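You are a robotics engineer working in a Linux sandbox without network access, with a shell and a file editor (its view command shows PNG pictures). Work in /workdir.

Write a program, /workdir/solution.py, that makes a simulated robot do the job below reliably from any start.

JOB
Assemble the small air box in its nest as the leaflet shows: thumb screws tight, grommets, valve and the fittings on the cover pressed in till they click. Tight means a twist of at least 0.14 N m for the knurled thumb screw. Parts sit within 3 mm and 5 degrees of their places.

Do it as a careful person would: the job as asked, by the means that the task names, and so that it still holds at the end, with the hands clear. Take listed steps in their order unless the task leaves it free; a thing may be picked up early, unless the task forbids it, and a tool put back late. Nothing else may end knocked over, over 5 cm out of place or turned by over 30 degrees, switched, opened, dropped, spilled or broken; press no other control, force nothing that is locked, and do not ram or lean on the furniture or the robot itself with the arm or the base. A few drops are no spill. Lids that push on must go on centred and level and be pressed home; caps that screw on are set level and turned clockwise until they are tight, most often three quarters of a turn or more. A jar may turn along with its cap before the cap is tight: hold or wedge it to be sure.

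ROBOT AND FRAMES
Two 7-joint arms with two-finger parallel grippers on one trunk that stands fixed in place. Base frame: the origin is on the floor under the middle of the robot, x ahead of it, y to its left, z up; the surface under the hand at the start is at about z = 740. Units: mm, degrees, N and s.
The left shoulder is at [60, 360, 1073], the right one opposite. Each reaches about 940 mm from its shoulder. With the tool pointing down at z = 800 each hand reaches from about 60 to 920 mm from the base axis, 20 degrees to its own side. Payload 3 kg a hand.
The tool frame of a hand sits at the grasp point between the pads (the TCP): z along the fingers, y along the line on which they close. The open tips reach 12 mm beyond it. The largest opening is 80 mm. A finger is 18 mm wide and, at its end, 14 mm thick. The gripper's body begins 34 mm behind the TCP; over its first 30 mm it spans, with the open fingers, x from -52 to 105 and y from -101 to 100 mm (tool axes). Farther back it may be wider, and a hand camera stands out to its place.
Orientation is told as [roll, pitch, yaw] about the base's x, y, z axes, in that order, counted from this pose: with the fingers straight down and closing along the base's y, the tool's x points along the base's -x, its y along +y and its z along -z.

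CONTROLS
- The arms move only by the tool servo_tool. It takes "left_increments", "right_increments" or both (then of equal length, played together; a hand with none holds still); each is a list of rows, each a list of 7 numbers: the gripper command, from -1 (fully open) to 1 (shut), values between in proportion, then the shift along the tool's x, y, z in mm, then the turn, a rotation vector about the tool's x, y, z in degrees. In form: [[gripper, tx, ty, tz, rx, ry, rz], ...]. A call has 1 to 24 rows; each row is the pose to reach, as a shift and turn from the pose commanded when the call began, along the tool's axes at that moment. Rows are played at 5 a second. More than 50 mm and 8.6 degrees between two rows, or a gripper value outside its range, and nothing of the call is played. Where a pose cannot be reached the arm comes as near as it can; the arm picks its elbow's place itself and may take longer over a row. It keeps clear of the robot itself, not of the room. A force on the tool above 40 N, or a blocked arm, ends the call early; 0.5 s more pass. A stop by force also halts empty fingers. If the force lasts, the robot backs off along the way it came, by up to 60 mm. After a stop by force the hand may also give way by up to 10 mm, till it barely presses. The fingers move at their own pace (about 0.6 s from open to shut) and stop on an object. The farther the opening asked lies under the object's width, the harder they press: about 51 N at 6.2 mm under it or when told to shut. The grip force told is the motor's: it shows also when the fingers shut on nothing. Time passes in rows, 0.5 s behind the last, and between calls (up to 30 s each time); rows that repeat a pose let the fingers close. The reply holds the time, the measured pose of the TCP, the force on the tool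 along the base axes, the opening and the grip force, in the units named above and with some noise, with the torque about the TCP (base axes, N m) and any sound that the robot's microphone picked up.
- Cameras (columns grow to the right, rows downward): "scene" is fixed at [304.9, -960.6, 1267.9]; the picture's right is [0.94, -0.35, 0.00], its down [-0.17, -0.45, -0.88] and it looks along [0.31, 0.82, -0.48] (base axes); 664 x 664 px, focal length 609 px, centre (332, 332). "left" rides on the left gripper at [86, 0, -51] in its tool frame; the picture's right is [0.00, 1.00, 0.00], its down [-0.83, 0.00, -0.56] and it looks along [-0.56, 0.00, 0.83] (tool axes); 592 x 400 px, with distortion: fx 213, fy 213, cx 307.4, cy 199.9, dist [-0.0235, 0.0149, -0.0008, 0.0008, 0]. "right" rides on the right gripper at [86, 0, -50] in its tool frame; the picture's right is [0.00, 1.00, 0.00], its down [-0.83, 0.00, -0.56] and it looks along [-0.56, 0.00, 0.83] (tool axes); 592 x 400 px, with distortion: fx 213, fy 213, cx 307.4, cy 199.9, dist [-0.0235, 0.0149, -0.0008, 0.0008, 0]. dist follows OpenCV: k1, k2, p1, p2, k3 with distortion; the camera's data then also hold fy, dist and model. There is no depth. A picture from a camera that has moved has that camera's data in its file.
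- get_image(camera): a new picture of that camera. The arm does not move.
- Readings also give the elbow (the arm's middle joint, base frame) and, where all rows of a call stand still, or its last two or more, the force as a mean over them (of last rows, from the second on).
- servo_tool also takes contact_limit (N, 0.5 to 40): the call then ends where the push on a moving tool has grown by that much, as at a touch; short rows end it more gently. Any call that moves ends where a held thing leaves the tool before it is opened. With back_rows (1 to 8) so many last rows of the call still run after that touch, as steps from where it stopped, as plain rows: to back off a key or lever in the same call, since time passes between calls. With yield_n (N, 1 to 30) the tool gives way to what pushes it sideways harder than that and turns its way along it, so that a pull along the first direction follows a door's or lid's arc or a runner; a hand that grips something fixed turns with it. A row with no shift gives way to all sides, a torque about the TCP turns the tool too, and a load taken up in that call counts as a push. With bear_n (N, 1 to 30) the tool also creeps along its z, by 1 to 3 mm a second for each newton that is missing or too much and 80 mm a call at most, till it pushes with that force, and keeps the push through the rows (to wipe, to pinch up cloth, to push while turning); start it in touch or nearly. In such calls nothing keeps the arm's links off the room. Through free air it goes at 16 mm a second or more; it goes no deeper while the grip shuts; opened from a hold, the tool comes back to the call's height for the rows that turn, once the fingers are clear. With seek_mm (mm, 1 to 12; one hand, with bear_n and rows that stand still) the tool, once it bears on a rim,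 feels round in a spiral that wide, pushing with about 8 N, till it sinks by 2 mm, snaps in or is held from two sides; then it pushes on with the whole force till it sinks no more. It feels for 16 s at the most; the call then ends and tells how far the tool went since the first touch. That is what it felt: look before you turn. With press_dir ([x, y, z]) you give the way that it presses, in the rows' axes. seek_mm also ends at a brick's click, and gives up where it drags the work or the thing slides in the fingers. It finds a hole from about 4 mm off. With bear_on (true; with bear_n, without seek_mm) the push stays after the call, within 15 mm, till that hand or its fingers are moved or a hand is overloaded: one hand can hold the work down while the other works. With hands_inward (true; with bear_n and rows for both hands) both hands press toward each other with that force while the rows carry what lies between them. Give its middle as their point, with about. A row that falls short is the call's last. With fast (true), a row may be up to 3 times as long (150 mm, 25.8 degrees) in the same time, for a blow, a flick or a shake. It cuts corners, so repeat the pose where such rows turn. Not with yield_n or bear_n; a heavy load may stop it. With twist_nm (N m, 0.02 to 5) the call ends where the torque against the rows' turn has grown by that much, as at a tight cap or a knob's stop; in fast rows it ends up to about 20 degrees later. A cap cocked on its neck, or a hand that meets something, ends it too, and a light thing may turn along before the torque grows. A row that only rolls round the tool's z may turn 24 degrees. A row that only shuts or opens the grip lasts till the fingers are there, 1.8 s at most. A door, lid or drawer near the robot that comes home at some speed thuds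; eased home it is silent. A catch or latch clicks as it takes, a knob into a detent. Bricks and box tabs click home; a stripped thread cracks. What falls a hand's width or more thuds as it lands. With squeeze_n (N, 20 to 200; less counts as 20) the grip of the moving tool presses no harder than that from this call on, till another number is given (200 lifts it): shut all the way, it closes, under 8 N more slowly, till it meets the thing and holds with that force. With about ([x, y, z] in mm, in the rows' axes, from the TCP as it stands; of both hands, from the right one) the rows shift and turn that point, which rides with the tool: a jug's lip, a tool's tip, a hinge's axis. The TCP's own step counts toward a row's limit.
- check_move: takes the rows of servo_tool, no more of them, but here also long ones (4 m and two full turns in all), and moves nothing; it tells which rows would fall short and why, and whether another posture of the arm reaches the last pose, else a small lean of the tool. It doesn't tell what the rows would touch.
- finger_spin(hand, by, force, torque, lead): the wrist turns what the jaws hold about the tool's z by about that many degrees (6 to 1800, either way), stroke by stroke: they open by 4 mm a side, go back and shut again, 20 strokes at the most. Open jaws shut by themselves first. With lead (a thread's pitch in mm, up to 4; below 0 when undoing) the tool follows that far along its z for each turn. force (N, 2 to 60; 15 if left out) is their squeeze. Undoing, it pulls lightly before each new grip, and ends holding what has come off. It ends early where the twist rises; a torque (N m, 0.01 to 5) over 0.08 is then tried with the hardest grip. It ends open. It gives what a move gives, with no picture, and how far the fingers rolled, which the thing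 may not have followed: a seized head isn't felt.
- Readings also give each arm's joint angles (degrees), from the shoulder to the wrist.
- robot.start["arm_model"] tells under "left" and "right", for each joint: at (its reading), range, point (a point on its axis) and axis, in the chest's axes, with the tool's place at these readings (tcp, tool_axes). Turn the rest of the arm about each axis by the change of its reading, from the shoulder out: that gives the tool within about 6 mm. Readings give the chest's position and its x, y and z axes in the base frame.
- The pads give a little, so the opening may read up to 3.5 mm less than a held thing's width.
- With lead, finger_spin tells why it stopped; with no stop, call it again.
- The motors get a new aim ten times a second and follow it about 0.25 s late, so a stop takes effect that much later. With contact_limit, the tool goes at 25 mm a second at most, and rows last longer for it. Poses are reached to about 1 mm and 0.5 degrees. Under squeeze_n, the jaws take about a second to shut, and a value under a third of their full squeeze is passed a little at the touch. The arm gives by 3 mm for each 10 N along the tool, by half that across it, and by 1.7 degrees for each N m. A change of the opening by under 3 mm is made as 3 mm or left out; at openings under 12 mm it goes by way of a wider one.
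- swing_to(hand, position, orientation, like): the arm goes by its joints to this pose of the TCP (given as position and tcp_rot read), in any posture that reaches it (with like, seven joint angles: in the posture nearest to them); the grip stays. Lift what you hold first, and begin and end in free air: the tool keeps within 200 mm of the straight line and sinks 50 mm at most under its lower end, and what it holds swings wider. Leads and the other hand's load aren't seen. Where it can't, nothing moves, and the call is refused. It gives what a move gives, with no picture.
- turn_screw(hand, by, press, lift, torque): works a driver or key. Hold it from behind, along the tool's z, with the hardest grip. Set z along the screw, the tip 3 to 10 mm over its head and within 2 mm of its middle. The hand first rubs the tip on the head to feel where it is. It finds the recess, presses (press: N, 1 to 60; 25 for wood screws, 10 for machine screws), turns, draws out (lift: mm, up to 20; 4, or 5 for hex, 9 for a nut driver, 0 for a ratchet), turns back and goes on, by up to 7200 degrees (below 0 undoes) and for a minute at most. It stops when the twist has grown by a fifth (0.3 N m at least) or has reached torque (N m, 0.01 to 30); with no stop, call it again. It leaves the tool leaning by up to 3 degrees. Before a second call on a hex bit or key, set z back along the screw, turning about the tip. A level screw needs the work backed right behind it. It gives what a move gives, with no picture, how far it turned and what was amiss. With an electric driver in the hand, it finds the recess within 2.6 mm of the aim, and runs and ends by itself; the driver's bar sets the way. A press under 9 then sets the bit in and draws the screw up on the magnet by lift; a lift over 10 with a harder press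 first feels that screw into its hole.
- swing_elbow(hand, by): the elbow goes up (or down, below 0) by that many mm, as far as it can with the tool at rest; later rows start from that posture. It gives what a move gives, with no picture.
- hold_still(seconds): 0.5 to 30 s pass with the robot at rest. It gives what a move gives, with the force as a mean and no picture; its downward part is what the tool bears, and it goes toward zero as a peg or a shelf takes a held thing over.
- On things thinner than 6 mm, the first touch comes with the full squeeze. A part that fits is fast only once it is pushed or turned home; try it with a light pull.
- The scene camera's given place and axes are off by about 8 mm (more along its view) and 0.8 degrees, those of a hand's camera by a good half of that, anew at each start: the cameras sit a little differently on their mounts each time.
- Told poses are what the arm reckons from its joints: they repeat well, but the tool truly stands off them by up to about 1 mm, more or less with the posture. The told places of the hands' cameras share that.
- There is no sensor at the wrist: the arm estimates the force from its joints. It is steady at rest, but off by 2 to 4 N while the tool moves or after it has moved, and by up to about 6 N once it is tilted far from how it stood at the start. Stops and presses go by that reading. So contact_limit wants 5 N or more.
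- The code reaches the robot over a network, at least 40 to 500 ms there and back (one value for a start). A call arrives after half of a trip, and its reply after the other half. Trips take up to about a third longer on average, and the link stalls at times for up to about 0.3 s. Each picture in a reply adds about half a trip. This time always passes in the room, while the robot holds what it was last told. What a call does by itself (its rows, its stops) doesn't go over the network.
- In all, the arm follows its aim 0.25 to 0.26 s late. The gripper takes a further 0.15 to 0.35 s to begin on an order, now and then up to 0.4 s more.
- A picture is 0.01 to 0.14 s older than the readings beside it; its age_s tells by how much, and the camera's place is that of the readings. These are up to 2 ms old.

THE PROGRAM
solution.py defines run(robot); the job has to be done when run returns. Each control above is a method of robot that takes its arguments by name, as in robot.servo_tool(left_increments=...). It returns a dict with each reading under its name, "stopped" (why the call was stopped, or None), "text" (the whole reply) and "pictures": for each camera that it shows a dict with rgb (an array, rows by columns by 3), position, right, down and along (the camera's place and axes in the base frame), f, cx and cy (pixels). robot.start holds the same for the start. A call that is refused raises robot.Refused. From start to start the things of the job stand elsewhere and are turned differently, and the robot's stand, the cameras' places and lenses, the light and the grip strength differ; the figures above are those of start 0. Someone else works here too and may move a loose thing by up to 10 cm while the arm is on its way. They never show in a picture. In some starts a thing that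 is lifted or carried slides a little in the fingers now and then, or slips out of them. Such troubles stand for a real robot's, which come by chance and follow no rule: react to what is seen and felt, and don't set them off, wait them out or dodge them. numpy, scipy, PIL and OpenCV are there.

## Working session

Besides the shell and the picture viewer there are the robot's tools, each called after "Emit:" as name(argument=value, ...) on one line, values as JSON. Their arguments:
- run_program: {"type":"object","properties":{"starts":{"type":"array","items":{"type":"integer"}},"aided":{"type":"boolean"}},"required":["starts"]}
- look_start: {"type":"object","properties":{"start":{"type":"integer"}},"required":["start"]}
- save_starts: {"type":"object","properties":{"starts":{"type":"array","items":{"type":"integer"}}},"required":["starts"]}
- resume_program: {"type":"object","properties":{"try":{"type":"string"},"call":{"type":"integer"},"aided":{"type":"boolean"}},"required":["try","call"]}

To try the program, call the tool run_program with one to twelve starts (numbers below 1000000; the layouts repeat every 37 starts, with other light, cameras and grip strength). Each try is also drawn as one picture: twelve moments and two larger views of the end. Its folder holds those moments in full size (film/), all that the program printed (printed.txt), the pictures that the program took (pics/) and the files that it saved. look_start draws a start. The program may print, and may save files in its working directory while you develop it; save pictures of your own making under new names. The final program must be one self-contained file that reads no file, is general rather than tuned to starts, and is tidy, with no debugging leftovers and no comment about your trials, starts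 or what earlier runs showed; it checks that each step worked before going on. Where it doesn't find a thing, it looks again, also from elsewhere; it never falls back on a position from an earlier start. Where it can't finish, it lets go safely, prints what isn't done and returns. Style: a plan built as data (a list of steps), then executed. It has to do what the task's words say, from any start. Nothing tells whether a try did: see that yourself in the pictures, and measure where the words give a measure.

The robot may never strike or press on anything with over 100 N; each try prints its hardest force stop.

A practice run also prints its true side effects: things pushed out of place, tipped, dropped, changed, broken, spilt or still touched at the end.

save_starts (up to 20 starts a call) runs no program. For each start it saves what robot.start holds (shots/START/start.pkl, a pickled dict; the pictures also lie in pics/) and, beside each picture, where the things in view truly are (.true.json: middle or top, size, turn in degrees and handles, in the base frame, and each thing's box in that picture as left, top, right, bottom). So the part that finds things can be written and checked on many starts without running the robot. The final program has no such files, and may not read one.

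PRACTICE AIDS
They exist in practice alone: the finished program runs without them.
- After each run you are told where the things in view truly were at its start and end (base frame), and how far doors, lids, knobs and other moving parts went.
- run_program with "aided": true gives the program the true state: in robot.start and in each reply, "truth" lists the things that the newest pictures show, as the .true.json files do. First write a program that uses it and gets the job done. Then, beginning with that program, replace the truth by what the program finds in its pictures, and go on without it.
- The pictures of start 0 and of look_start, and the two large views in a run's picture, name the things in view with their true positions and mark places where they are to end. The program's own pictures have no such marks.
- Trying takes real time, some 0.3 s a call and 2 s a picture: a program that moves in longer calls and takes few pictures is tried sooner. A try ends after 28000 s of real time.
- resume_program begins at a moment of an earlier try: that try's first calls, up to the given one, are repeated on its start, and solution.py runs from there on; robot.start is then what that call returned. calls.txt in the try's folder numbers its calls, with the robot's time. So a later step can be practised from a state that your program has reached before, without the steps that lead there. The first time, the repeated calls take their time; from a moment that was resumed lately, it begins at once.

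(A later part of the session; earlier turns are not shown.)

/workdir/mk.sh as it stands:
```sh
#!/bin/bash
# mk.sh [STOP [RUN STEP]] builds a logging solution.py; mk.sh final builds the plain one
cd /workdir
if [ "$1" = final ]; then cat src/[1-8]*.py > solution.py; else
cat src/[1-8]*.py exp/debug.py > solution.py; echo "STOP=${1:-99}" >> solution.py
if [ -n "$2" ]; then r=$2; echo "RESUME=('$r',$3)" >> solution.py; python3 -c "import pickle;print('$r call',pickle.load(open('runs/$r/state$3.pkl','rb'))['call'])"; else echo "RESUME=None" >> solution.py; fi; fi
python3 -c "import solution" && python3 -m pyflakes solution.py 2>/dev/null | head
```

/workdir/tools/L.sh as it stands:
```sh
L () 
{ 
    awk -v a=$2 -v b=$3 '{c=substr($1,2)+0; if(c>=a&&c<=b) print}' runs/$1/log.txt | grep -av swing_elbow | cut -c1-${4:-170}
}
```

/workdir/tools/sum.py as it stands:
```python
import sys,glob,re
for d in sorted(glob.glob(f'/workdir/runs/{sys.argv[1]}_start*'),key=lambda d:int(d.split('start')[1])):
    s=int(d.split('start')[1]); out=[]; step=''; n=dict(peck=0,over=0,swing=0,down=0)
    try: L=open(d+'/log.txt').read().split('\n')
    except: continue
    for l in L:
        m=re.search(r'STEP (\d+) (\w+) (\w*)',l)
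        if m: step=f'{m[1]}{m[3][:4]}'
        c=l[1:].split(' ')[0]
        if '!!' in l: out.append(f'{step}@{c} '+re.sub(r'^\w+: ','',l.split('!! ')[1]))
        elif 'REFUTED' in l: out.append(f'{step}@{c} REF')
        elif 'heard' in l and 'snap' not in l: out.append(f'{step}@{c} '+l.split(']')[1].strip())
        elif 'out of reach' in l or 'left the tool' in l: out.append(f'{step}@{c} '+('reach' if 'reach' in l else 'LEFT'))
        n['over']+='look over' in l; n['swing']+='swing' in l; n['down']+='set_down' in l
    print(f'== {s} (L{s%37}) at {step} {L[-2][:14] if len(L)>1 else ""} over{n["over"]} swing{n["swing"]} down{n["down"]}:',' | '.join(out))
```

```bash
cd /workdir && . tools/L.sh; L 054_start163 369 1300 150 | grep -av "truth\|posture" | awk 'NR<130'
```

```text
[369 733s] STEP 10 fit_part baffle try 1 cpu 73
[377 752s]   measured baffle[ 697.1 -181.4  753.1] t0 s0.75 local [231.4 137.5  13.1] moved 0.7 0 (was s0.67)
[377 752s]   way R w12/26 u0y90-d0y180 t0H (0.2/0.2)
[384 768s]     feel -0.2 z767.4 xy[ 0.1 -0.1] 
[386 772s]     grip True w11.3/11.8 gf26.8
[388 773s]     load [-0.3 -0.   0.3] [0.6 0.2 0.2] s0.70 w11.3 gf26.5
[388 773s]   insert
[390 776s]      stopped: stopped in row 15 (right hand): the held thing left the tool; the commanded pose is now the measured one
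[390 780s] !! fit part (baffle): the baffle has slipped from the hand
[393 784s]   look over [418. 718. -98. 202.]
[414 823s]   stock(8 views): baffle[487.5  68.4 767.7] t100 s0.32 | missing []
[415 823s] STEP 10 fit_part baffle try 2 cpu 93
[423 850s]   measured baffle[489.   69.  765.4] t107 s0.31 local [-19.  -70.7  25.4] moved 2.8 7 (was s0.32)
[432 871s]   measured baffle[481.9  57.4 766.2] t90 s0.29 local [ -7.4 -77.9  26.2] moved 12.4 170 (was s0.32)
[432 871s]   REFUTED baffle[487.5  68.4 767.7] t100 s0.32
[432 871s]   look over [337. 637. -82. 218.]
[450 907s]   stock(8 views): | missing ['baffle']
[450 907s]   look over [ 440.  740. -100.  200.]
[468 947s]   stock(8 views): baffle[644.   47.4 753.9] t7 s0.36 | missing []
[474 972s]   measured baffle[641.   58.9 756.8] t0 s0.27 local [-9.  81.3 16.8] moved 12.3 7 (was s0.36)
[474 972s]   REFUTED baffle[644.   47.4 753.9] t7 s0.36
[474 972s]   look over [ 212.  510. -100.  200.]
[494 1008s]   stock(8 views): | missing ['baffle']
[494 1008s]   look over [440. 740. 160. 460.]
[513 1052s]   measured screw[620.8 365.4 747.9] t75 s0.46 local [-315.4   60.9    7.9] moved 0.1 0 (was s0.53)
[513 1052s]   stock(8 views): | missing ['baffle']
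[513 1052s]   look over [212. 510. 160. 460.]
[533 1098s]   measured filter[373.7 253.9 758. ] t0 s0.68 local [-203.8 -186.2   18. ] moved 0.6 0 (was s0.74)
[533 1098s]   stock(8 views): | missing ['baffle']
[533 1098s]   look over [ 440.  740. -360.  -60.]
[557 1158s]   measured bung[ 646.6 -343.6  750.5] t0 s0.51 local [393.5  87.   10.5] moved 0.5 0 (was s0.61)
[557 1158s]   measured straightener[ 647.7 -148.9  753. ] t0 s0.54 local [198.9  88.1  13. ] moved 0.6 0 (was s0.63)
[557 1158s]   stock(8 views): | missing ['baffle']
[557 1158s]   look over [ 212.  510. -360.  -60.]
[576 1202s]   measured cover[ 446.8 -256.9  769.2] t0 s0.63 local [ 307.  -112.8   29.2] moved 0.5 0 (was s0.61)
[576 1202s]   stock(8 views): | missing ['baffle']
[576 1202s]   look over [ 670.  970. -100.  200.]
[600 1248s]   measured screw[748.3 -22.2 765.5] t0 s0.55 local [ 72.1 188.6  25.5] moved 0.8 0 (was s0.58)
[600 1248s]   stock(8 views): | missing ['baffle']
[600 1248s]   look over [670. 970. 160. 460.]
[627 1296s]   measured grid[748.  387.  744.3] t0 s0.49 local [-337.1  188.1    4.3] moved 0.6 0 (was s0.49)
[627 1296s]   measured valve[796.8 352.7 747.8] t90 s0.51 local [-302.8  236.9    7.8] moved 0.1 2 (was s0.48)
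[627 1296s]   stock(8 views): baffle[789.2 177.9 754.1] t72 s0.32 | missing []
[633 1319s]   measured baffle[781.4 160.  760.7] t2 s0.24 local [-110.1  221.6   20.7] moved 20.5 74 (was s0.32)
[633 1319s]   REFUTED baffle[789.2 177.9 754.1] t72 s0.32
[633 1319s]   look over [ 670.  970. -360.  -60.]
[657 1367s]   measured screw[ 736.3 -117.2  763.8] t90 s0.53 local [167.2 176.6  23.8] moved 0.3 1 (was s0.51)
[657 1367s]   measured screw[ 858.4 -287.3  747.9] t75 s0.47 local [337.2 298.8   7.9] moved 0.5 1 (was s0.47)
[657 1367s]   measured sensor[ 735.5 -148.9  755.6] t0 s0.53 local [198.9 175.8  15.6] moved 0.3 0 (was s0.55)
[657 1367s]   stock(8 views): baffle[ 984.5 -224.3  744.6] t71 s0.33 | missing []
[657 1367s]   measured baffle[ 984.5 -224.3  744.6] t71 s0.00 local [274.1 424.9   4.6] moved 0.0 0 (was s0.33)
[657 1367s]   REFUTED baffle[ 984.5 -224.3  744.6] t71 s0.33
[657 1367s]   look over [440. 740. 420. 720.]
[677 1418s]   stock(8 views): baffle[685.7 408.7 759.2] t0 s0.34 | missing []
[687 1439s]   measured baffle[686.2 411.4 759.2] t0 s0.24 local [-361.4  126.3   19.2] moved 2.8 0 (was s0.34)
[687 1439s]   REFUTED baffle[685.7 408.7 759.2] t0 s0.34
[687 1439s]   look over [212. 510. 420. 720.]
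[704 1469s]   stock(8 views): | missing ['baffle']
[704 1469s]   look over [ 440.  740. -620. -320.]
[725 1510s]   measured bung[ 646.8 -343.9  750.5] t0 s0.60 local [393.9  87.2  10.5] moved 0.5 0 (was s0.61)
[725 1510s]   measured elbow[ 560.6 -414.7  748.5] t90 s0.55 local [464.7   1.1   8.5] moved 0.3 1 (was s0.52)
[725 1510s]   stock(8 views): | missing ['baffle']
[725 1510s]   look over [ 212.  510. -620. -320.]
[743 1544s]   stock(8 views): baffle[ 201.9 -374.4  752.7] t11 s0.34 | missing []
[745 1550s]   measured baffle[ 209.1 -374.6  755.5] t23 s0.27 local [ 424.8 -350.5   15.5] moved 7.7 34 (was s0.34)
[745 1550s]   REFUTED baffle[ 201.9 -374.4  752.7] t11 s0.34
[745 1550s]   look over [670. 970. 420. 720.]
[771 1598s]   stock(8 views): | missing ['baffle']
[771 1598s]   look over [ 670.  970. -620. -320.]
[794 1644s]   measured cap[ 767.7 -407.7  753.1] t0 s0.70 local [457.6 208.1  13.1] moved 0.2 0 (was s0.74)
[794 1644s]   stock(8 views): | missing ['baffle']
[794 1644s]   look over [ 212.  352. -524. -224.]
[812 1678s]   stock(8 views): baffle[ 200.7 -376.4  751. ] t0 s0.32 | missing []
[814 1686s]   measured baffle[ 204.  -386.9  750.2] t22 s0.34 local [ 437.1 -355.5   10.2] moved 11.1 22 (was s0.32)
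[827 1704s]   measured baffle[ 199.8 -370.3  755.7] t19 s0.16 local [ 420.5 -359.7   15.7] moved 7.7 19 (was s0.32)
[827 1704s]   REFUTED baffle[ 200.7 -376.4  751. ] t0 s0.32
[827 1704s]   look over [ 212.  510. -620. -320.]
[843 1732s]   stock(8 views): baffle[ 199.5 -324.7  751. ] t0 s0.30 | missing []
[848 1748s]   measured baffle[ 197.6 -336.9  759.4] t44 s0.16 local [ 387.  -362.    19.4] moved 14.9 44 (was s0.30)
[848 1748s]   REFUTED baffle[ 199.5 -324.7  751. ] t0 s0.30
[848 1748s]   look over [ 212.  510. -360.  -60.]
[865 1779s]   measured cover[ 446.8 -256.8  769.3] t0 s0.63 local [ 306.8 -112.8   29.3] moved 0.6 0 (was s0.61)
[865 1779s]   stock(8 views): | missing ['baffle']
[865 1779s]   look over [ 440.  740. -620. -320.]
[881 1814s]   measured bung[ 646.9 -343.9  750.5] t0 s0.56 local [393.8  87.3  10.5] moved 0.4 0 (was s0.61)
[881 1814s]   measured elbow[ 560.4 -414.8  748.3] t90 s0.54 local [464.8   0.9   8.3] moved 0.3 1 (was s0.52)
[881 1814s]   stock(8 views): | missing ['baffle']
[881 1814s]   look over [ 440.  740. -360.  -60.]
[898 1850s]   measured bung[ 646.9 -343.9  750.5] t0 s0.60 local [393.8  87.3  10.5] moved 0.4 0 (was s0.61)
[898 1850s]   measured straightener[ 647.6 -148.7  753. ] t0 s0.49 local [198.7  87.9  13. ] moved 0.7 0 (was s0.63)
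[898 1850s]   stock(8 views): | missing ['baffle']
[898 1850s]   look over [ 212.  510. -100.  200.]
[903 1872s]   unwind [-140.1, 66.1, 122.4, 158.7, -51.6, 78.5, 21.4]
[904 1872s]       swing_to
[922 1909s]   stock(8 views): | missing ['baffle']
[922 1909s]   look over [ 440.  740. -100.  200.]
[938 1949s]   stock(8 views): baffle[640.2  27.2 750.9] t0 s0.31 | missing []
[946 1974s]   measured baffle[643.7  37.6 754.5] t0 s0.22 local [12.3 84.  14.5] moved 11.6 0 (was s0.31)
[946 1974s]   REFUTED baffle[640.2  27.2 750.9] t0 s0.31
[946 1974s]   look over [ 670.  970. -620. -320.]
[969 2022s]   measured cap[ 767.5 -407.9  753.1] t0 s0.72 local [457.8 207.9  13.1] moved 0.3 0 (was s0.74)
[969 2022s]   stock(8 views): | missing ['baffle']
[969 2022s]   look over [ 670.  970. -360.  -60.]
[990 2060s]   measured screw[ 736.4 -117.4  762.9] t90 s0.49 local [167.3 176.7  22.9] moved 0.9 1 (was s0.51)
[990 2060s]   measured screw[ 858.4 -287.   747.9] t75 s0.43 local [336.9 298.8   7.9] moved 0.4 0 (was s0.47)
[990 2060s]   measured sensor[ 735.3 -149.   755.3] t0 s0.51 local [198.9 175.6  15.3] moved 0.6 0 (was s0.55)
[990 2060s]   stock(8 views): baffle[785.8 -90.7 744.4] t90 s0.32 | missing []
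[1000 2087s]   measured baffle[786.4 -89.2 744.5] t90 s0.27 local [139.1 226.7   4.5] moved 1.6 1 (was s0.32)
[1014 2114s]   measured baffle[791.  -73.5 749.4] t96 s0.28 local [123.4 231.3   9.4] moved 18.6 174 (was s0.32)
[1014 2114s]   REFUTED baffle[785.8 -90.7 744.4] t90 s0.32
[1014 2114s]   look over [212. 510. 160. 460.]
[1031 2148s]   measured filter[373.8 253.6 758.4] t0 s0.66 local [-203.5 -186.    18.4] moved 0.7 0 (was s0.74)
[1031 2148s]   stock(8 views): baffle[205.5 408.7 754.4] t6 s0.31 | missing []
[1040 2172s]   measured baffle[201.1 418.1 751. ] t0 s0.29 local [-367.9 -358.8   11. ] moved 10.9 6 (was s0.31)
[1048 2183s]   measured baffle[203.4 409.3 749.4] t18 s0.28 local [-359.1 -356.5    9.4] moved 5.4 24 (was s0.31)
[1048 2183s]   REFUTED baffle[205.5 408.7 754.4] t6 s0.31
[1048 2183s]   look over [ 670.  970. -100.  200.]
[1066 2216s]   measured screw[748.2 -22.1 765.2] t0 s0.59 local [ 72.  188.5  25.2] moved 0.3 0 (was s0.58)
[1066 2216s]   stock(8 views): baffle[785.  146.2 749.1] t72 s0.38 | missing []
[1075 2242s]   measured baffle[786.3 143.1 748.3] t72 s0.34 local [-93.2 226.6   8.3] moved 3.5 2 (was s0.38)
[1087 2267s]   measured baffle[790.8 127.5 755.2] t72 s0.30 local [-77.6 231.   15.2] moved 20.5 3 (was s0.38)
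[1087 2267s]   way L w39/53 u3y-0-u3y-90 t72 (4.7/4.7) > L w39/53 u57y90-d15y-90 t0H (5.1/6.9)
[1097 2298s]     feel -0.0 z773.6 xy[-0.2  0.5] 
[1100 2304s]     grip False w0.0/39.4 gf27.0
[1101 2306s] !! fit part (baffle): the jaws did not close on the baffle as planned
[1103 2308s] STEP 10 fit_part baffle try 3 cpu 343
[1112 2326s]   measured baffle[787.6 136.4 755.2] t90 s0.35 local [-86.4 227.8  15.2] moved 9.4 18 (was s0.30)
[1125 2353s]   measured baffle[791.3 127.1 754. ] t71 s0.30 local [-77.2 231.6  14. ] moved 1.3 1 (was s0.30)
[1125 2353s]   REFUTED baffle[790.8 127.5 755.2] t72 s0.30
```

```bash
cd /workdir && cat tools/pic.py; cat tools/looks.py; python tools/sum.py 054 2>&1 | cut -c1-200 | head -90
```

```text
from looks import *; import os
# pic.py RUN CALL.. : pictures (with models) taken at or after these calls; prefix z = zoom on held/nearest thing
run=sys.argv[1]; L=looks(run); ims=[]
for a in sys.argv[2:]:
    z=a[0] in 'zn'; c=int(a.lstrip('zn')); x=next(x for x in L if x['call']>=c); v=view_of(x); T=things_of(x); h=held_of(x)
    f=h or min((t for t in T if t.kind not in FIXED),key=lambda t:np.linalg.norm((t.middle-x['tool'][:3,3])[:2]))
    im=overlay(v,[] if a[0]=='n' else [f],focus=f,size=400,pad=2.2,gain=1.4) if z else overlay(v,[t for t in T if t.kind not in SCENERY]*bool(os.environ.get('OV'))+[h]*bool(h and os.environ.get('OV')),focus=f,s=1,gain=1.4)
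    cv2.putText(im,f"{x['call']} {x['who']}",(2,14),0,0.5,(0,255,255),1); ims.append(im)
mont(ims,4 if z else 3,'v/b.png',1)
from dev import *
import json
def looks(run):
    d=sorted(glob.glob(f'/workdir/runs/{run}*'))[0]; out=[]
    with open(d+'/looks.pkl','rb') as f:
        while True:
            try: x=pickle.load(f)
            except EOFError: break
            x['dir']=d; out.append(x)
    P=sorted((p for p in glob.glob(d+'/pics/*.png') if re.search(r'/\d+_(left|right).png',p) and '/000_' not in p),key=lambda p:int(p.split('/')[-1].split('_')[0]))
    for x,p in zip(out,P[max(len(P)-len(out),0):] if len(P)>len(out)+1 else P): x['png']=p
    return out
def view_of(x,mount=None):
    p=x['png']; j=json.load(open(p[:-4]+'.json')); j['rgb']=cv2.imread(p)[...,::-1].copy()
    v=View(j,rig_of(x['mount']) if mount is None else mount,x['tool'],x['opening']); v.call=x['call']; v.who=x['who']; v.side=x['side']
    if 'told' in x: v.told=x['told']
    return v
def things_of(x): return [Thing(k,SHAPES[k],T.astype(float),1) for k,T in x['things'] for k in [k.replace('trays','nest')]]
def held_of(x): return x['held'] and Thing(x['held'][0],SHAPES[x['held'][0]],shifted(x['tool'],rig_of(x['mount']).offset)@x['held'][1])
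def dT(T):
    R=T[:3,:3]; l=angle(R[:,2],-Z); return f"{'u' if R[2,0]>0 else 'd'}{l:.0f}"+(f"r{abs(angle(R[:,1],Z)-90):.0f}" if abs(R[2,1])>.1 else '')+f"y{heading(T@frame(R=DOWN)):.0f}"
def dway(r): return r and ' > '.join(f'{"LR"[m.arm]}{"*"*m.start.pinched} w{m.width:.0f}/{m.opening:.0f} {dT(m.take)}-{dT(m.give)} t{tilt(m.end.thing.pose):.0f}{"H"*bool(m.end.seat)} ({m.effort:.1f}/{m.price:.1f})' for m in r)
def fake_job(start,things):
    j=Job(SimpleNamespace(start=start),Counter(s.seat.kind for s in PLAN if s.action is Job.fit_part)); j.things=things; return j
def job_at(run,call):
    x=[x for x in looks(run) if x['call']<=call][-1]; return fake_job(pickle.load(open(sorted(glob.glob(x['dir']+'/state*.pkl'))[0],'rb'))['start'],things_of(x))
def dsite(s):
    p=(s.prices+s.grasps[2]).min(0); out={}
    for k in np.argsort(p):
        if p[k]<np.inf: G=s.grasps[0][k]; out.setdefault((round(s.grasps[1][k]),round(np.degrees(np.arctan2(G[2,0],-G[2,2])))),round(p[k],1))
    return ' '.join(f'w{w}a{a}:{v}' for (w,a),v in sorted(out.items()))
== 158 (L10) at 1grom [1380 2450s] ! over6 swing138 down4: 5grom@284 LEFT | 7bush@370 LEFT | 19grid@661 fit part (grid): the grid does not lie true | 23scre@810 LEFT | 24scre@853 heard pop | 24scre@85
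== 159 (L11) at 3grom [1760 2993s] ! over33 swing193 down2: 5grom@278 LEFT | 9bush@448 LEFT | 23scre@778 LEFT | 24scre@814 LEFT | 26scre@853 LEFT | 29scre@941 LEFT | 29scre@961 heard pop | 29scre@962 
== 160 (L12) at 40elbo [2355 4725s] ! over16 swing234 down12: 1grom@118 LEFT | 21cove@750 fit part (cover): the cover does not go in | 24scre@864 LEFT | 26scre@935 heard pop | 4grom@961 heard pop | 4g
== 161 (L13) at 29scre [2484 4513s] ! over16 swing281 down11: 3grom@157 LEFT | 3grom@160 LEFT | 8bush@307 LEFT | 8bush@312 LEFT | 8bush@312 fit part (bush): the bush has slipped from the hand | 10baff
== 162 (L14) at 2grom [2502 4515s] ! over41 swing283 down2: 5grom@253 REF | 5grom@253 fit part (grommet): the grommet is not where it was set down | 5grom@312 REF | 5grom@362 REF | 5grom@437 fit part 
== 163 (L15) at 10baff [2160 4527s] ! over60 swing293 down0: 5grom@213 LEFT | 5grom@217 LEFT | 10baff@390 LEFT | 10baff@390 fit part (baffle): the baffle has slipped from the hand | 10baff@432 REF | 1
== 164 (L16) at 30scre [2169 4534s] ! over13 swing193 down9: 10baff@365 LEFT | 10baff@410 LEFT | 10baff@415 LEFT | 10baff@415 fit part (baffle): the baffle has slipped from the hand | 10baff@451 LEFT 
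== 165 (L17) at 3grom [2558 4617s] ! over28 swing288 down5: 3grom@162 REF | 5grom@242 LEFT | 5grom@245 LEFT | 5grom@251 fit part (grommet): the jaws did not close on the grommet as planned | 5grom@304
== 166 (L18) at 42sens [2263 4084s] ! over35 swing259 down5: 1grom@113 LEFT | 5grom@334 LEFT | 12bush@570 REF | 12bush@570 inspect (bush): the bush has left its place | 14valv@674 REF | 27scre@1096 LE
== 167 (L19) at 5grom [2297 4271s] ! over10 swing222 down7: 1grom@110 fit part (grommet): the grommet is not where it was | 1grom@132 LEFT | 3grom@167 REF | 3grom@240 LEFT | 3grom@243 LEFT | 3grom@249
```

```bash
cd /workdir && export OMP_NUM_THREADS=1 OPENBLAS_NUM_THREADS=1 && ./mk.sh && python tools/pic.py 054_start163 393 397 400 403 406 409 && python tools/sum.py 054 2>&1 | cut -c1-1500 | sed -n '3,4p;7p;9p'
```

```text
== 160 (L12) at 40elbo [2355 4725s] ! over16 swing234 down12: 1grom@118 LEFT | 21cove@750 fit part (cover): the cover does not go in | 24scre@864 LEFT | 26scre@935 heard pop | 4grom@961 heard pop | 4grom@963 heard pop, pop, pop | 2grom@974 heard pop | 2grom@988 heard pop | 6grom@1030 REF | 6grom@1030 press (grommet): the bush has left its place | 29scre@1277 LEFT | 30scre@1328 REF | 30scre@1328 start screw (screw): a screw does not stand in its hole | 29scre@1359 LEFT | 29scre@1375 REF | 29scre@1375 fit part (screw): the screw is not where it was set down | 30scre@1467 LEFT | 32scre@1648 REF | 32scre@1711 LEFT | 33scre@1777 LEFT | 34scre@1801 LEFT | 34scre@1811 LEFT | 36scre@1867 LEFT | 36scre@1877 LEFT | 37scre@1897 LEFT | 40elbo@1980 LEFT | 40elbo@2022 heard thud | 40elbo@2022 LEFT | 40elbo@2022 fit part (elbow): the elbow has slipped from the hand | 40elbo@2061 LEFT | 40elbo@2061 fit part (elbow): the elbow has slipped from the hand | 40elbo@2257 fit part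 (elbow): the elbow does not come to lie as needed | 40elbo@2355 FAILED at 40 t=4725 cpu=467 mem=340
== 161 (L13) at 29scre [2484 4513s] ! over16 swing281 down11: 3grom@157 LEFT | 3grom@160 LEFT | 8bush@307 LEFT | 8bush@312 LEFT | 8bush@312 fit part (bush): the bush has slipped from the hand | 10baff@469 REF | 10baff@510 REF | 10baff@542 REF | 10baff@577 REF | 14valv@688 LEFT | 14valv@688 fit part (valve): the valve has slipped from the hand | 14valv@743 heard pop, pop | 14valv@776 fit part (valve): the valve does not go in | 2grom@796 REF | 2grom@796 press (grommet): the bush has left its place | 2grom@824 REF | 2grom@824 press (grommet): the grommet does not sit as deep as it should | 1grom@896 LEFT | 1grom@896 fit part (grommet): the grommet has slipped from the hand | 4grom@982 REF | 4grom@982 press (grommet): the bush has left its place | 4grom@1011 REF | 4grom@1011 press (grommet): the grommet does not sit as deep as it should | 3grom@1048 fit part (grommet): the hand met something on its way to the grommet | 3grom@1072 fit part (grommet): the hand met something on its way to the grommet | 4grom@1193 press (grommet): the grommet does not sit as deep as it should | 3grom@1266 LEFT | 3grom@1295 LEFT | 3grom@1295 fit part (grommet): the grommet has slipped from the hand | 7bush@1534 REF | 7bush@1534 fit part (bush): the bush is not where it was set down | 7bush@1572 REF | 7bush@1572 fit part (bush): the bush is not where it was set down | 7bush@1616 fit part (bush): the hand met something on its way to the bush | 7bush@1730 fit part (bush): the hand met something on its w
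== 164 (L16) at 30scre [2169 4534s] ! over13 swing193 down9: 10baff@365 LEFT | 10baff@410 LEFT | 10baff@415 LEFT | 10baff@415 fit part (baffle): the baffle has slipped from the hand | 10baff@451 LEFT | 10baff@602 fit part (baffle): the baffle does not go in | 10baff@633 LEFT | 10baff@660 LEFT | 20filt@909 REF | 24scre@1106 REF | 24scre@1106 start screw (screw): a screw does not stand in its hole | 26scre@1196 fit part (screw): the hand met something on its way to the screw | 26scre@1216 fit part (screw): the hand met something on its way to the screw | 26scre@1273 LEFT | 26scre@1299 heard pop | 6grom@1341 REF | 6grom@1341 press (grommet): the bush has left its place | 6grom@1366 REF | 6grom@1366 press (grommet): the grommet does not sit as deep as it should | 6grom@1547 REF | 6grom@1547 press (grommet): the grommet does not sit as deep as it should | 5grom@1586 REF | 5grom@1617 REF | 5grom@1688 REF | 9bush@1978 fit part (bush): the bush does not go in | 29scre@2127 LEFT | 30scre@2160 heard pop | 30scre@2160 LEFT | 30scre@2169 FAILED at 2 t=4534 cpu=514 mem=329
== 166 (L18) at 42sens [2263 4084s] ! over35 swing259 down5: 1grom@113 LEFT | 5grom@334 LEFT | 12bush@570 REF | 12bush@570 inspect (bush): the bush has left its place | 14valv@674 REF | 27scre@1096 LEFT | 30scre@1185 LEFT | 37scre@1390 LEFT | 40elbo@1480 LEFT | 42sens@1528 REF | 42sens@1572 REF | 42sens@1741 REF | 42sens@1836 REF | 42sens@1929 REF | 42sens@1953 REF | 42sens@2259 REF | 42sens@2259 fit part (sensor): no sensor is to be seen | 42sens@2263 FAILED at 42 t=4084 cpu=470 mem=332
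```

View /workdir/v/b.png

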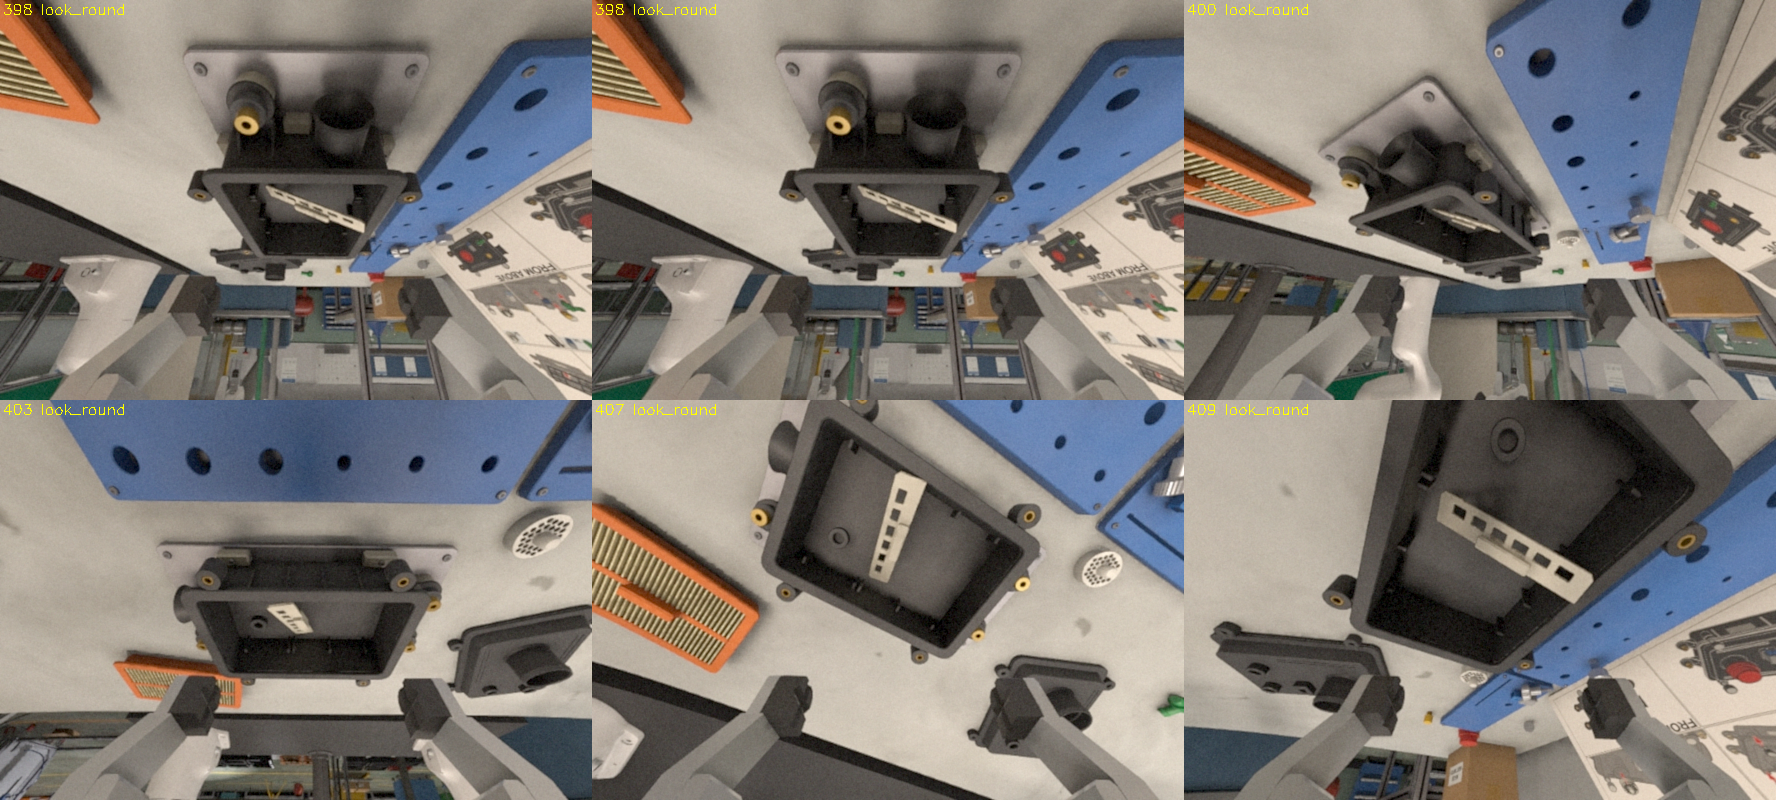

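```bash
cd /workdir && export OMP_NUM_THREADS=1 OPENBLAS_NUM_THREADS=1 && grep -an "sensor" runs/054_start166/log.txt | cut -c1-220 | head -40; cat tools/dev.py | head -60; sed -n 1,120p src/30_view.py
```

```text
8:[95 111s]   stock(44 views): cover[ 435.2 -340.8  768.8] t0 s0.67 grid[696.7 239.6 744.5] t0 s0.45 filter[468.7 289.7 758. ] t0 s0.68 cap[ 727.9 -390.5  765.4] t0 s0.74 valve[619.1 256.7 749. ] t0 s0.57 bung[ 748.  -16
717:[1506 2869s] STEP 42 fit_part sensor try 1 cpu 260
719:[1516 2888s]   measured sensor[ 815.7 -487.2  749.1] t90 s0.36 local [437.3 255.9   9.1] moved 0.9 2 (was s0.48)
723:[1528 2905s]   measured sensor[ 817.5 -487.5  749.4] t90 s0.33 local [437.6 257.8   9.4] moved 1.1 2 (was s0.48)
724:[1528 2905s]   REFUTED sensor[ 816.5 -487.4  749.1] t90 s0.48
732:[1550 2934s]   stock(8 views): sensor[ 808.4 -497.   749.4] t90 s0.32 | missing []
733:[1558 2955s]   measured sensor[ 814.2 -491.3  755.7] t168 s0.32 local [441.4 254.4  15.7] moved 10.3 102 (was s0.32)
738:[1572 2974s]   measured sensor[ 808.6 -496.6  749.1] t90 s0.31 local [446.7 248.8   9.1] moved 0.6 0 (was s0.32)
739:[1572 2974s]   REFUTED sensor[ 808.4 -497.   749.4] t90 s0.32
745:[1593 2999s]   stock(8 views): | missing ['sensor']
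753:[1613 3027s]   stock(8 views): | missing ['sensor']
755:[1631 3057s]   stock(8 views): | missing ['sensor']
763:[1652 3082s]   stock(8 views): | missing ['sensor']
768:[1672 3113s]   stock(8 views): | missing ['sensor']
777:[1693 3147s]   stock(8 views): | missing ['sensor']
779:[1711 3170s]   stock(8 views): | missing ['sensor']
787:[1734 3205s]   stock(8 views): sensor[651.3 -64.9 751.5] t55 s0.31 | missing []
789:[1741 3226s]   measured sensor[651.4 -67.7 753.3] t58 s0.21 local [17.7 91.6 13.3] moved 3.3 4 (was s0.31)
790:[1741 3226s]   REFUTED sensor[651.3 -64.9 751.5] t55 s0.31
799:[1766 3257s]   stock(8 views): | missing ['sensor']
803:[1790 3301s]   stock(8 views): | missing ['sensor']
808:[1809 3333s]   stock(8 views): | missing ['sensor']
811:[1827 3368s]   stock(8 views): sensor[506.5  59.9 757.1] t54 s0.31 | missing []
814:[1836 3388s]   measured sensor[495.9  66.3 770.1] t180 s0.17 local [-116.2  -63.8   30.1] moved 17.9 126 (was s0.31)
815:[1836 3388s]   REFUTED sensor[506.5  59.9 757.1] t54 s0.31
821:[1858 3419s]   stock(8 views): | missing ['sensor']
827:[1878 3444s]   stock(8 views): | missing ['sensor']
829:[1894 3466s]   stock(8 views): | missing ['sensor']
837:[1917 3504s]   stock(8 views): sensor[646.2 -82.4 789. ] t105 s0.32 | missing []
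843:[1929 3536s]   measured sensor[642.3 -78.5 754.3] t3 s0.24 local [28.6 82.5 14.3] moved 35.1 104 (was s0.32)
844:[1929 3536s]   REFUTED sensor[646.2 -82.4 789. ] t105 s0.32
848:[1947 3560s]   stock(8 views): sensor[ 647.5 -107.5  776.6] t33 s0.35 | missing []
849:[1953 3579s]   measured sensor[ 647.3 -107.8  775.1] t37 s0.26 local [57.9 87.5 35.1] moved 1.5 11 (was s0.35)
850:[1953 3579s]   REFUTED sensor[ 647.5 -107.5  776.6] t33 s0.35
859:[1979 3617s]   stock(8 views): | missing ['sensor']
864:[1999 3651s]   stock(8 views): | missing ['sensor']
868:[2020 3696s]   stock(8 views): | missing ['sensor']
875:[2044 3738s]   stock(8 views): | missing ['sensor']
881:[2069 3777s]   stock(8 views): | missing ['sensor']
886:[2088 3811s]   stock(8 views): | missing ['sensor']
import sys,pickle,glob,time,re; sys.path.insert(0,'/workdir/tools')
from mont import mont
for _f in sorted(glob.glob('/workdir/'+__import__('os').environ.get('SRC','src')+'/[1-8]*.py')): exec(compile(open(_f).read(),_f,'exec'))
np.set_printoptions(precision=2,suppress=True,linewidth=170)
def load_views(path,mounts=None):
    mounts=mounts or {'left':Rig(),'right':Rig()}; out=[]
    for d in pickle.load(open(path,'rb')):
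        v=View(d,mounts[d['side']],frame(d['p'],d['Rt']),d['w']); v.tag=d['tag']; v.side=d['side']; v.raw=d; out.append(v)
    return out,mounts
def overlay(view,things,others=(),focus=None,size=300,pad=1.35,gain=1.0,s=None):
    t=focus or things[0]; uv=view.project(t.skin); uv=uv.clip([0,0],view.rgb.shape[1::-1]); c=(uv.min(0)+uv.max(0))/2; h=max(np.ptp(uv,axis=0).max()/2*pad,12)
    if s: c=np.array(view.rgb.shape[1::-1])/2; k=s; sz=(int(2*c[0]*s),int(2*c[1]*s))
    else: k=size/2/h; sz=(size,size)
    M=np.array([[k,0,sz[0]/2-k*c[0]],[0,k,sz[1]/2-k*c[1]]])
    im=cv2.warpAffine((255*(view.rgb[...,::-1]/255.)**(1/gain)).astype('u1'),M,sz,flags=cv2.INTER_CUBIC)
    for t in things:
        i,w=seen_edges(t,view,[o for o in list(others)+list(things) if o is not t])
        for p in view.project(place(t.pose,t.shape.points[i]))@M[:,:2].T+M[:,2]:
            cv2.circle(im,tuple(np.round(p*8).astype(int)),7,(255,0,255) if t.kind in('elbow',) else (0,255,0),-1,cv2.LINE_AA,3)
    return im
def near_views(t,views,k=8,dmax=260):
    l=[(np.linalg.norm(v.eye-t.middle),n) for n,v in enumerate(views) if v.shows(t.skin[::7]).mean()>(0.8 if t.shape.radius<45 else 0.4)]
    return [views[n] for d,n in sorted(l)[:k] if d<dmax]
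class D:
    def __init__(s,d): s.__dict__.update(d)
def refine(models,reaches=(4,3,3,2,2,1.5,1.5),mounts=(),pr=1.0,quiet=False):
    """models: list of (make,P,fixed,step,[(thing,views,stiff,others)]). Optimises dimensions, poses and (optionally) mounts."""
    from scipy.spatial import cKDTree
    for reach in reaches:
        prior=[]; blocks=[]
        for make,P,fixed,step,inst in models:
            keys=[k for k in P if k not in fixed]
            raw=lambda P:np.vstack([p.edges(step) for p in make(D(P)) if p.drawn])
            sh=Shape(make(D(P)),step); r0=raw(P); idx=cKDTree(r0[:,:12]).query(np.c_[sh.points,sh.tangents,sh.face1,sh.face2])[1]; dP=[]
            for k in keys:
                for e in (1e-5,-1e-5):
                    r=raw({**P,k:P[k]+e})
                    if len(r)==len(r0): break
                dP.append((r[idx,:3]-r0[idx,:3])/e if len(r)==len(r0) else 0*sh.points)
            dP=np.stack(dP,-1) if keys else np.zeros((len(idx),3,0))
            k0=len(prior); prior+=[pr]*len(keys); ii=[]
            for t,vs,s,o in inst: t.shape=sh; ii.append(len(prior)); prior+=list(s)
            blocks.append((keys,dP,k0,ii))
        m0=len(prior); prior+=([.5]*3+[20.]*3)*len(mounts); prior=np.array(prior); rows=[]
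        for (make,P,fixed,step,inst),(keys,dP,k0,ii) in zip(models,blocks):
            for (t,vs,_,oth),n in zip(inst,ii):
                for v in vs:
                    i,w=seen_edges(t,v,oth)
                    if len(i)<6: continue
                    pts,sl,off,st=match_edges(t,v,i,reach); J=np.zeros((len(i),len(prior)),'f4'); J[:,n:n+6]=motion_rows(pts,sl,t.middle)
                    J[:,k0:k0+len(keys)]=np.einsum('ni,nik->nk',sl@t.pose[:3,:3],dP[i])
                    for j,m in enumerate(mounts):
                        if v.mount is m: J[:,m0+6*j:m0+6*j+6]=-motion_rows(place(inverse(v.pose),pts),sl@v.pose[:3,:3],0)
                    rows.append((J,off,w*st))
        J,off,w=map(np.concatenate,zip(*rows)); x=robust_solve(J,off,w,max(.7*reach,1),prior)
        for (make,P,fixed,step,inst),(keys,dP,k0,ii) in zip(models,blocks):
            for (t,_,_,_),n in zip(inst,ii): t.pose=nudged(t.pose,x[n:n+6],t.middle)
            for k,d in zip(keys,x[k0:]): P[k]+=d
        for j,m in enumerate(mounts): m[:]=m@nudged(np.eye(4),x[m0+6*j:m0+6*j+6],np.zeros(3))
    for make,P,fixed,step,inst in models:

# ------------------------------------------------------------------ pictures

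def sample(image, uv, how=cv2.INTER_LINEAR):
    """The image's values at pixel positions (0 outside it)."""
    at = np.asarray(uv, "f4").reshape(-1, 2)
    padded = np.pad(at, ((0, -len(at) % 256 or 256), (0, 0))).reshape(-1, 256, 2)
    values = cv2.remap(image, padded, None, how).reshape(-1, *image.shape[2:])
    return values[:len(at)].reshape(uv.shape[:-1] + image.shape[2:])


class Rig:
    """The corrections to an arm's told places: of its camera on the tool, and of the tool in the room."""

    def __init__(self):
        self.mount, self.offset = np.eye(4), np.zeros(3)


class View:
    """A picture from a hand's camera, with the told pose of the tool."""

    def __init__(self, picture, rig, tool, opening):
        self.rgb, self.rig, self.tool, self.opening = picture["rgb"], rig, tool, opening
        u, _, vt = np.linalg.svd(np.array([picture[k] for k in ("right", "down", "along")], float).T)
        self.camera = frame(CAMERA, tool[:3, :3].T @ u @ vt)
        self.f = np.array([picture["f"], picture.get("fy", picture["f"])], float)
        self.centre = np.array([picture["cx"], picture["cy"]], float)
        self.dist = np.array(picture.get("dist", [0] * 5), float)
        self._edges = self._free = self._colours = None

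    @property
    def pose(self):
        pose = self.tool @ self.camera @ self.rig.mount
        pose[:3, 3] += self.rig.offset
        return pose

    @property
    def eye(self):
        return self.pose[:3, 3]

    def from_tool(self, squash=1.0):
        """The same view in the frame of the camera's hand, whose jaws may squash things to a share of their width."""
        view = copy.copy(self)
        view.tool = frame(-self.rig.offset, np.diag([1, squash, 1]))
        return view

    def project(self, points):
        pose = self.pose
        q = (points - pose[:3, 3]) @ pose[:3, :3]
        z = np.maximum(q[..., 2], 1e-3)
        x, y = np.clip(q[..., 0] / z, -2.5, 2.5), np.clip(q[..., 1] / z, -2.5, 2.5)
        k1, k2, p1, p2, k3 = self.dist
        r2 = x * x + y * y
        radial = 1 + r2 * (k1 + r2 * (k2 + r2 * k3))
        return np.stack([x * radial + 2 * p1 * x * y + p2 * (r2 + 2 * x * x),
                         y * radial + p1 * (r2 + 2 * y * y) + 2 * p2 * x * y], -1) * self.f + self.centre

    @property
    def free(self):
        """Where the picture is not covered by the camera's own hand."""
        if self._free is None:
            covered = np.ones(self.rgb.shape[:2], "u1")
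            covered[1:352, 1:-1] = 0
            for box in finger_boxes(self.opening):
                corners = self.from_tool().project(np.array(list(itertools.product(*box.T))))
                cv2.fillConvexPoly(covered, cv2.convexHull(np.round(corners).astype("i4")), 1)
            self._free = 1 - cv2.dilate(covered, np.ones((5, 5), "u1"))
        return self._free

    def shows(self, points):
        return sample(self.free, self.project(points), cv2.INTER_NEAREST) > 0

    def edges(self, uv=None):
        """The relative contrast at pixels, as a vector at twice the gradient's angle."""
        if self._edges is None:
            image = cv2.GaussianBlur(self.rgb.astype("f4"), (0, 0), 0.6)
            gx, gy = (cv2.Scharr(image, -1, *d, scale=1 / 32) for d in ((1, 0), (0, 1)))
            doubled = np.dstack([(gx * gx - gy * gy).mean(2), (2 * gx * gy).mean(2)])
            level = cv2.blur(image.mean(2), (5, 5)) + 60
            doubled /= (np.sqrt(np.hypot(doubled[..., 0], doubled[..., 1]) + 1e-6) * level)[..., None]
            self._edges = (doubled * 1e4).astype("i2")
        return (self._edges if uv is None else sample(self._edges, uv)) * np.float32(1e-4)

    def colours(self, uv=None):
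        """The colours at pixels, relative to the bare table in the same light."""
        if self._colours is None:
            image = cv2.GaussianBlur(self.rgb.astype("f4"), (0, 0), 0.7)
            grey = image[:260:4, ::4].reshape(-1, 3)
            grey = grey[grey.min(1) >= min(0.72, np.percentile(grey.min(1) / (grey.max(1) + 1), 90)) * grey.max(1)]
            image /= np.median(grey[grey.sum(1) >= np.percentile(grey.sum(1), 60)], 0) + 1
            light = cv2.morphologyEx(cv2.blur(image.max(2), (5, 5)), cv2.MORPH_CLOSE, np.ones((51, 51), "u1"))
            self._colours = (160 * image / cv2.blur(light, (15, 15)).clip(0.65, 1.2)[..., None]).clip(0, 255).astype("u1")
        return (self._colours if uv is None else sample(self._colours, uv)) / np.float32(160)


FAINT = 0.02        # the relative contrast at which an edge counts half


@dataclass(eq=False)
class Thing:
    kind: str
    shape: Shape
    pose: np.ndarray
    score: float = 0.0

    @property
    def middle(self):
        return place(self.pose, self.shape.middle)

    @property
    def skin(self):
        return place(self.pose, self.shape.skin)

    def at(self, pose):
        return Thing(self.kind, self.shape, pose, self.score)

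    def hides(self, points, eye):
        back = inverse(self.pose)
        sight, middle = unit(points - eye), self.middle - eye
        near = np.flatnonzero((np.linalg.norm(np.cross(sight, middle), axis=1) < self.shape.radius)
```

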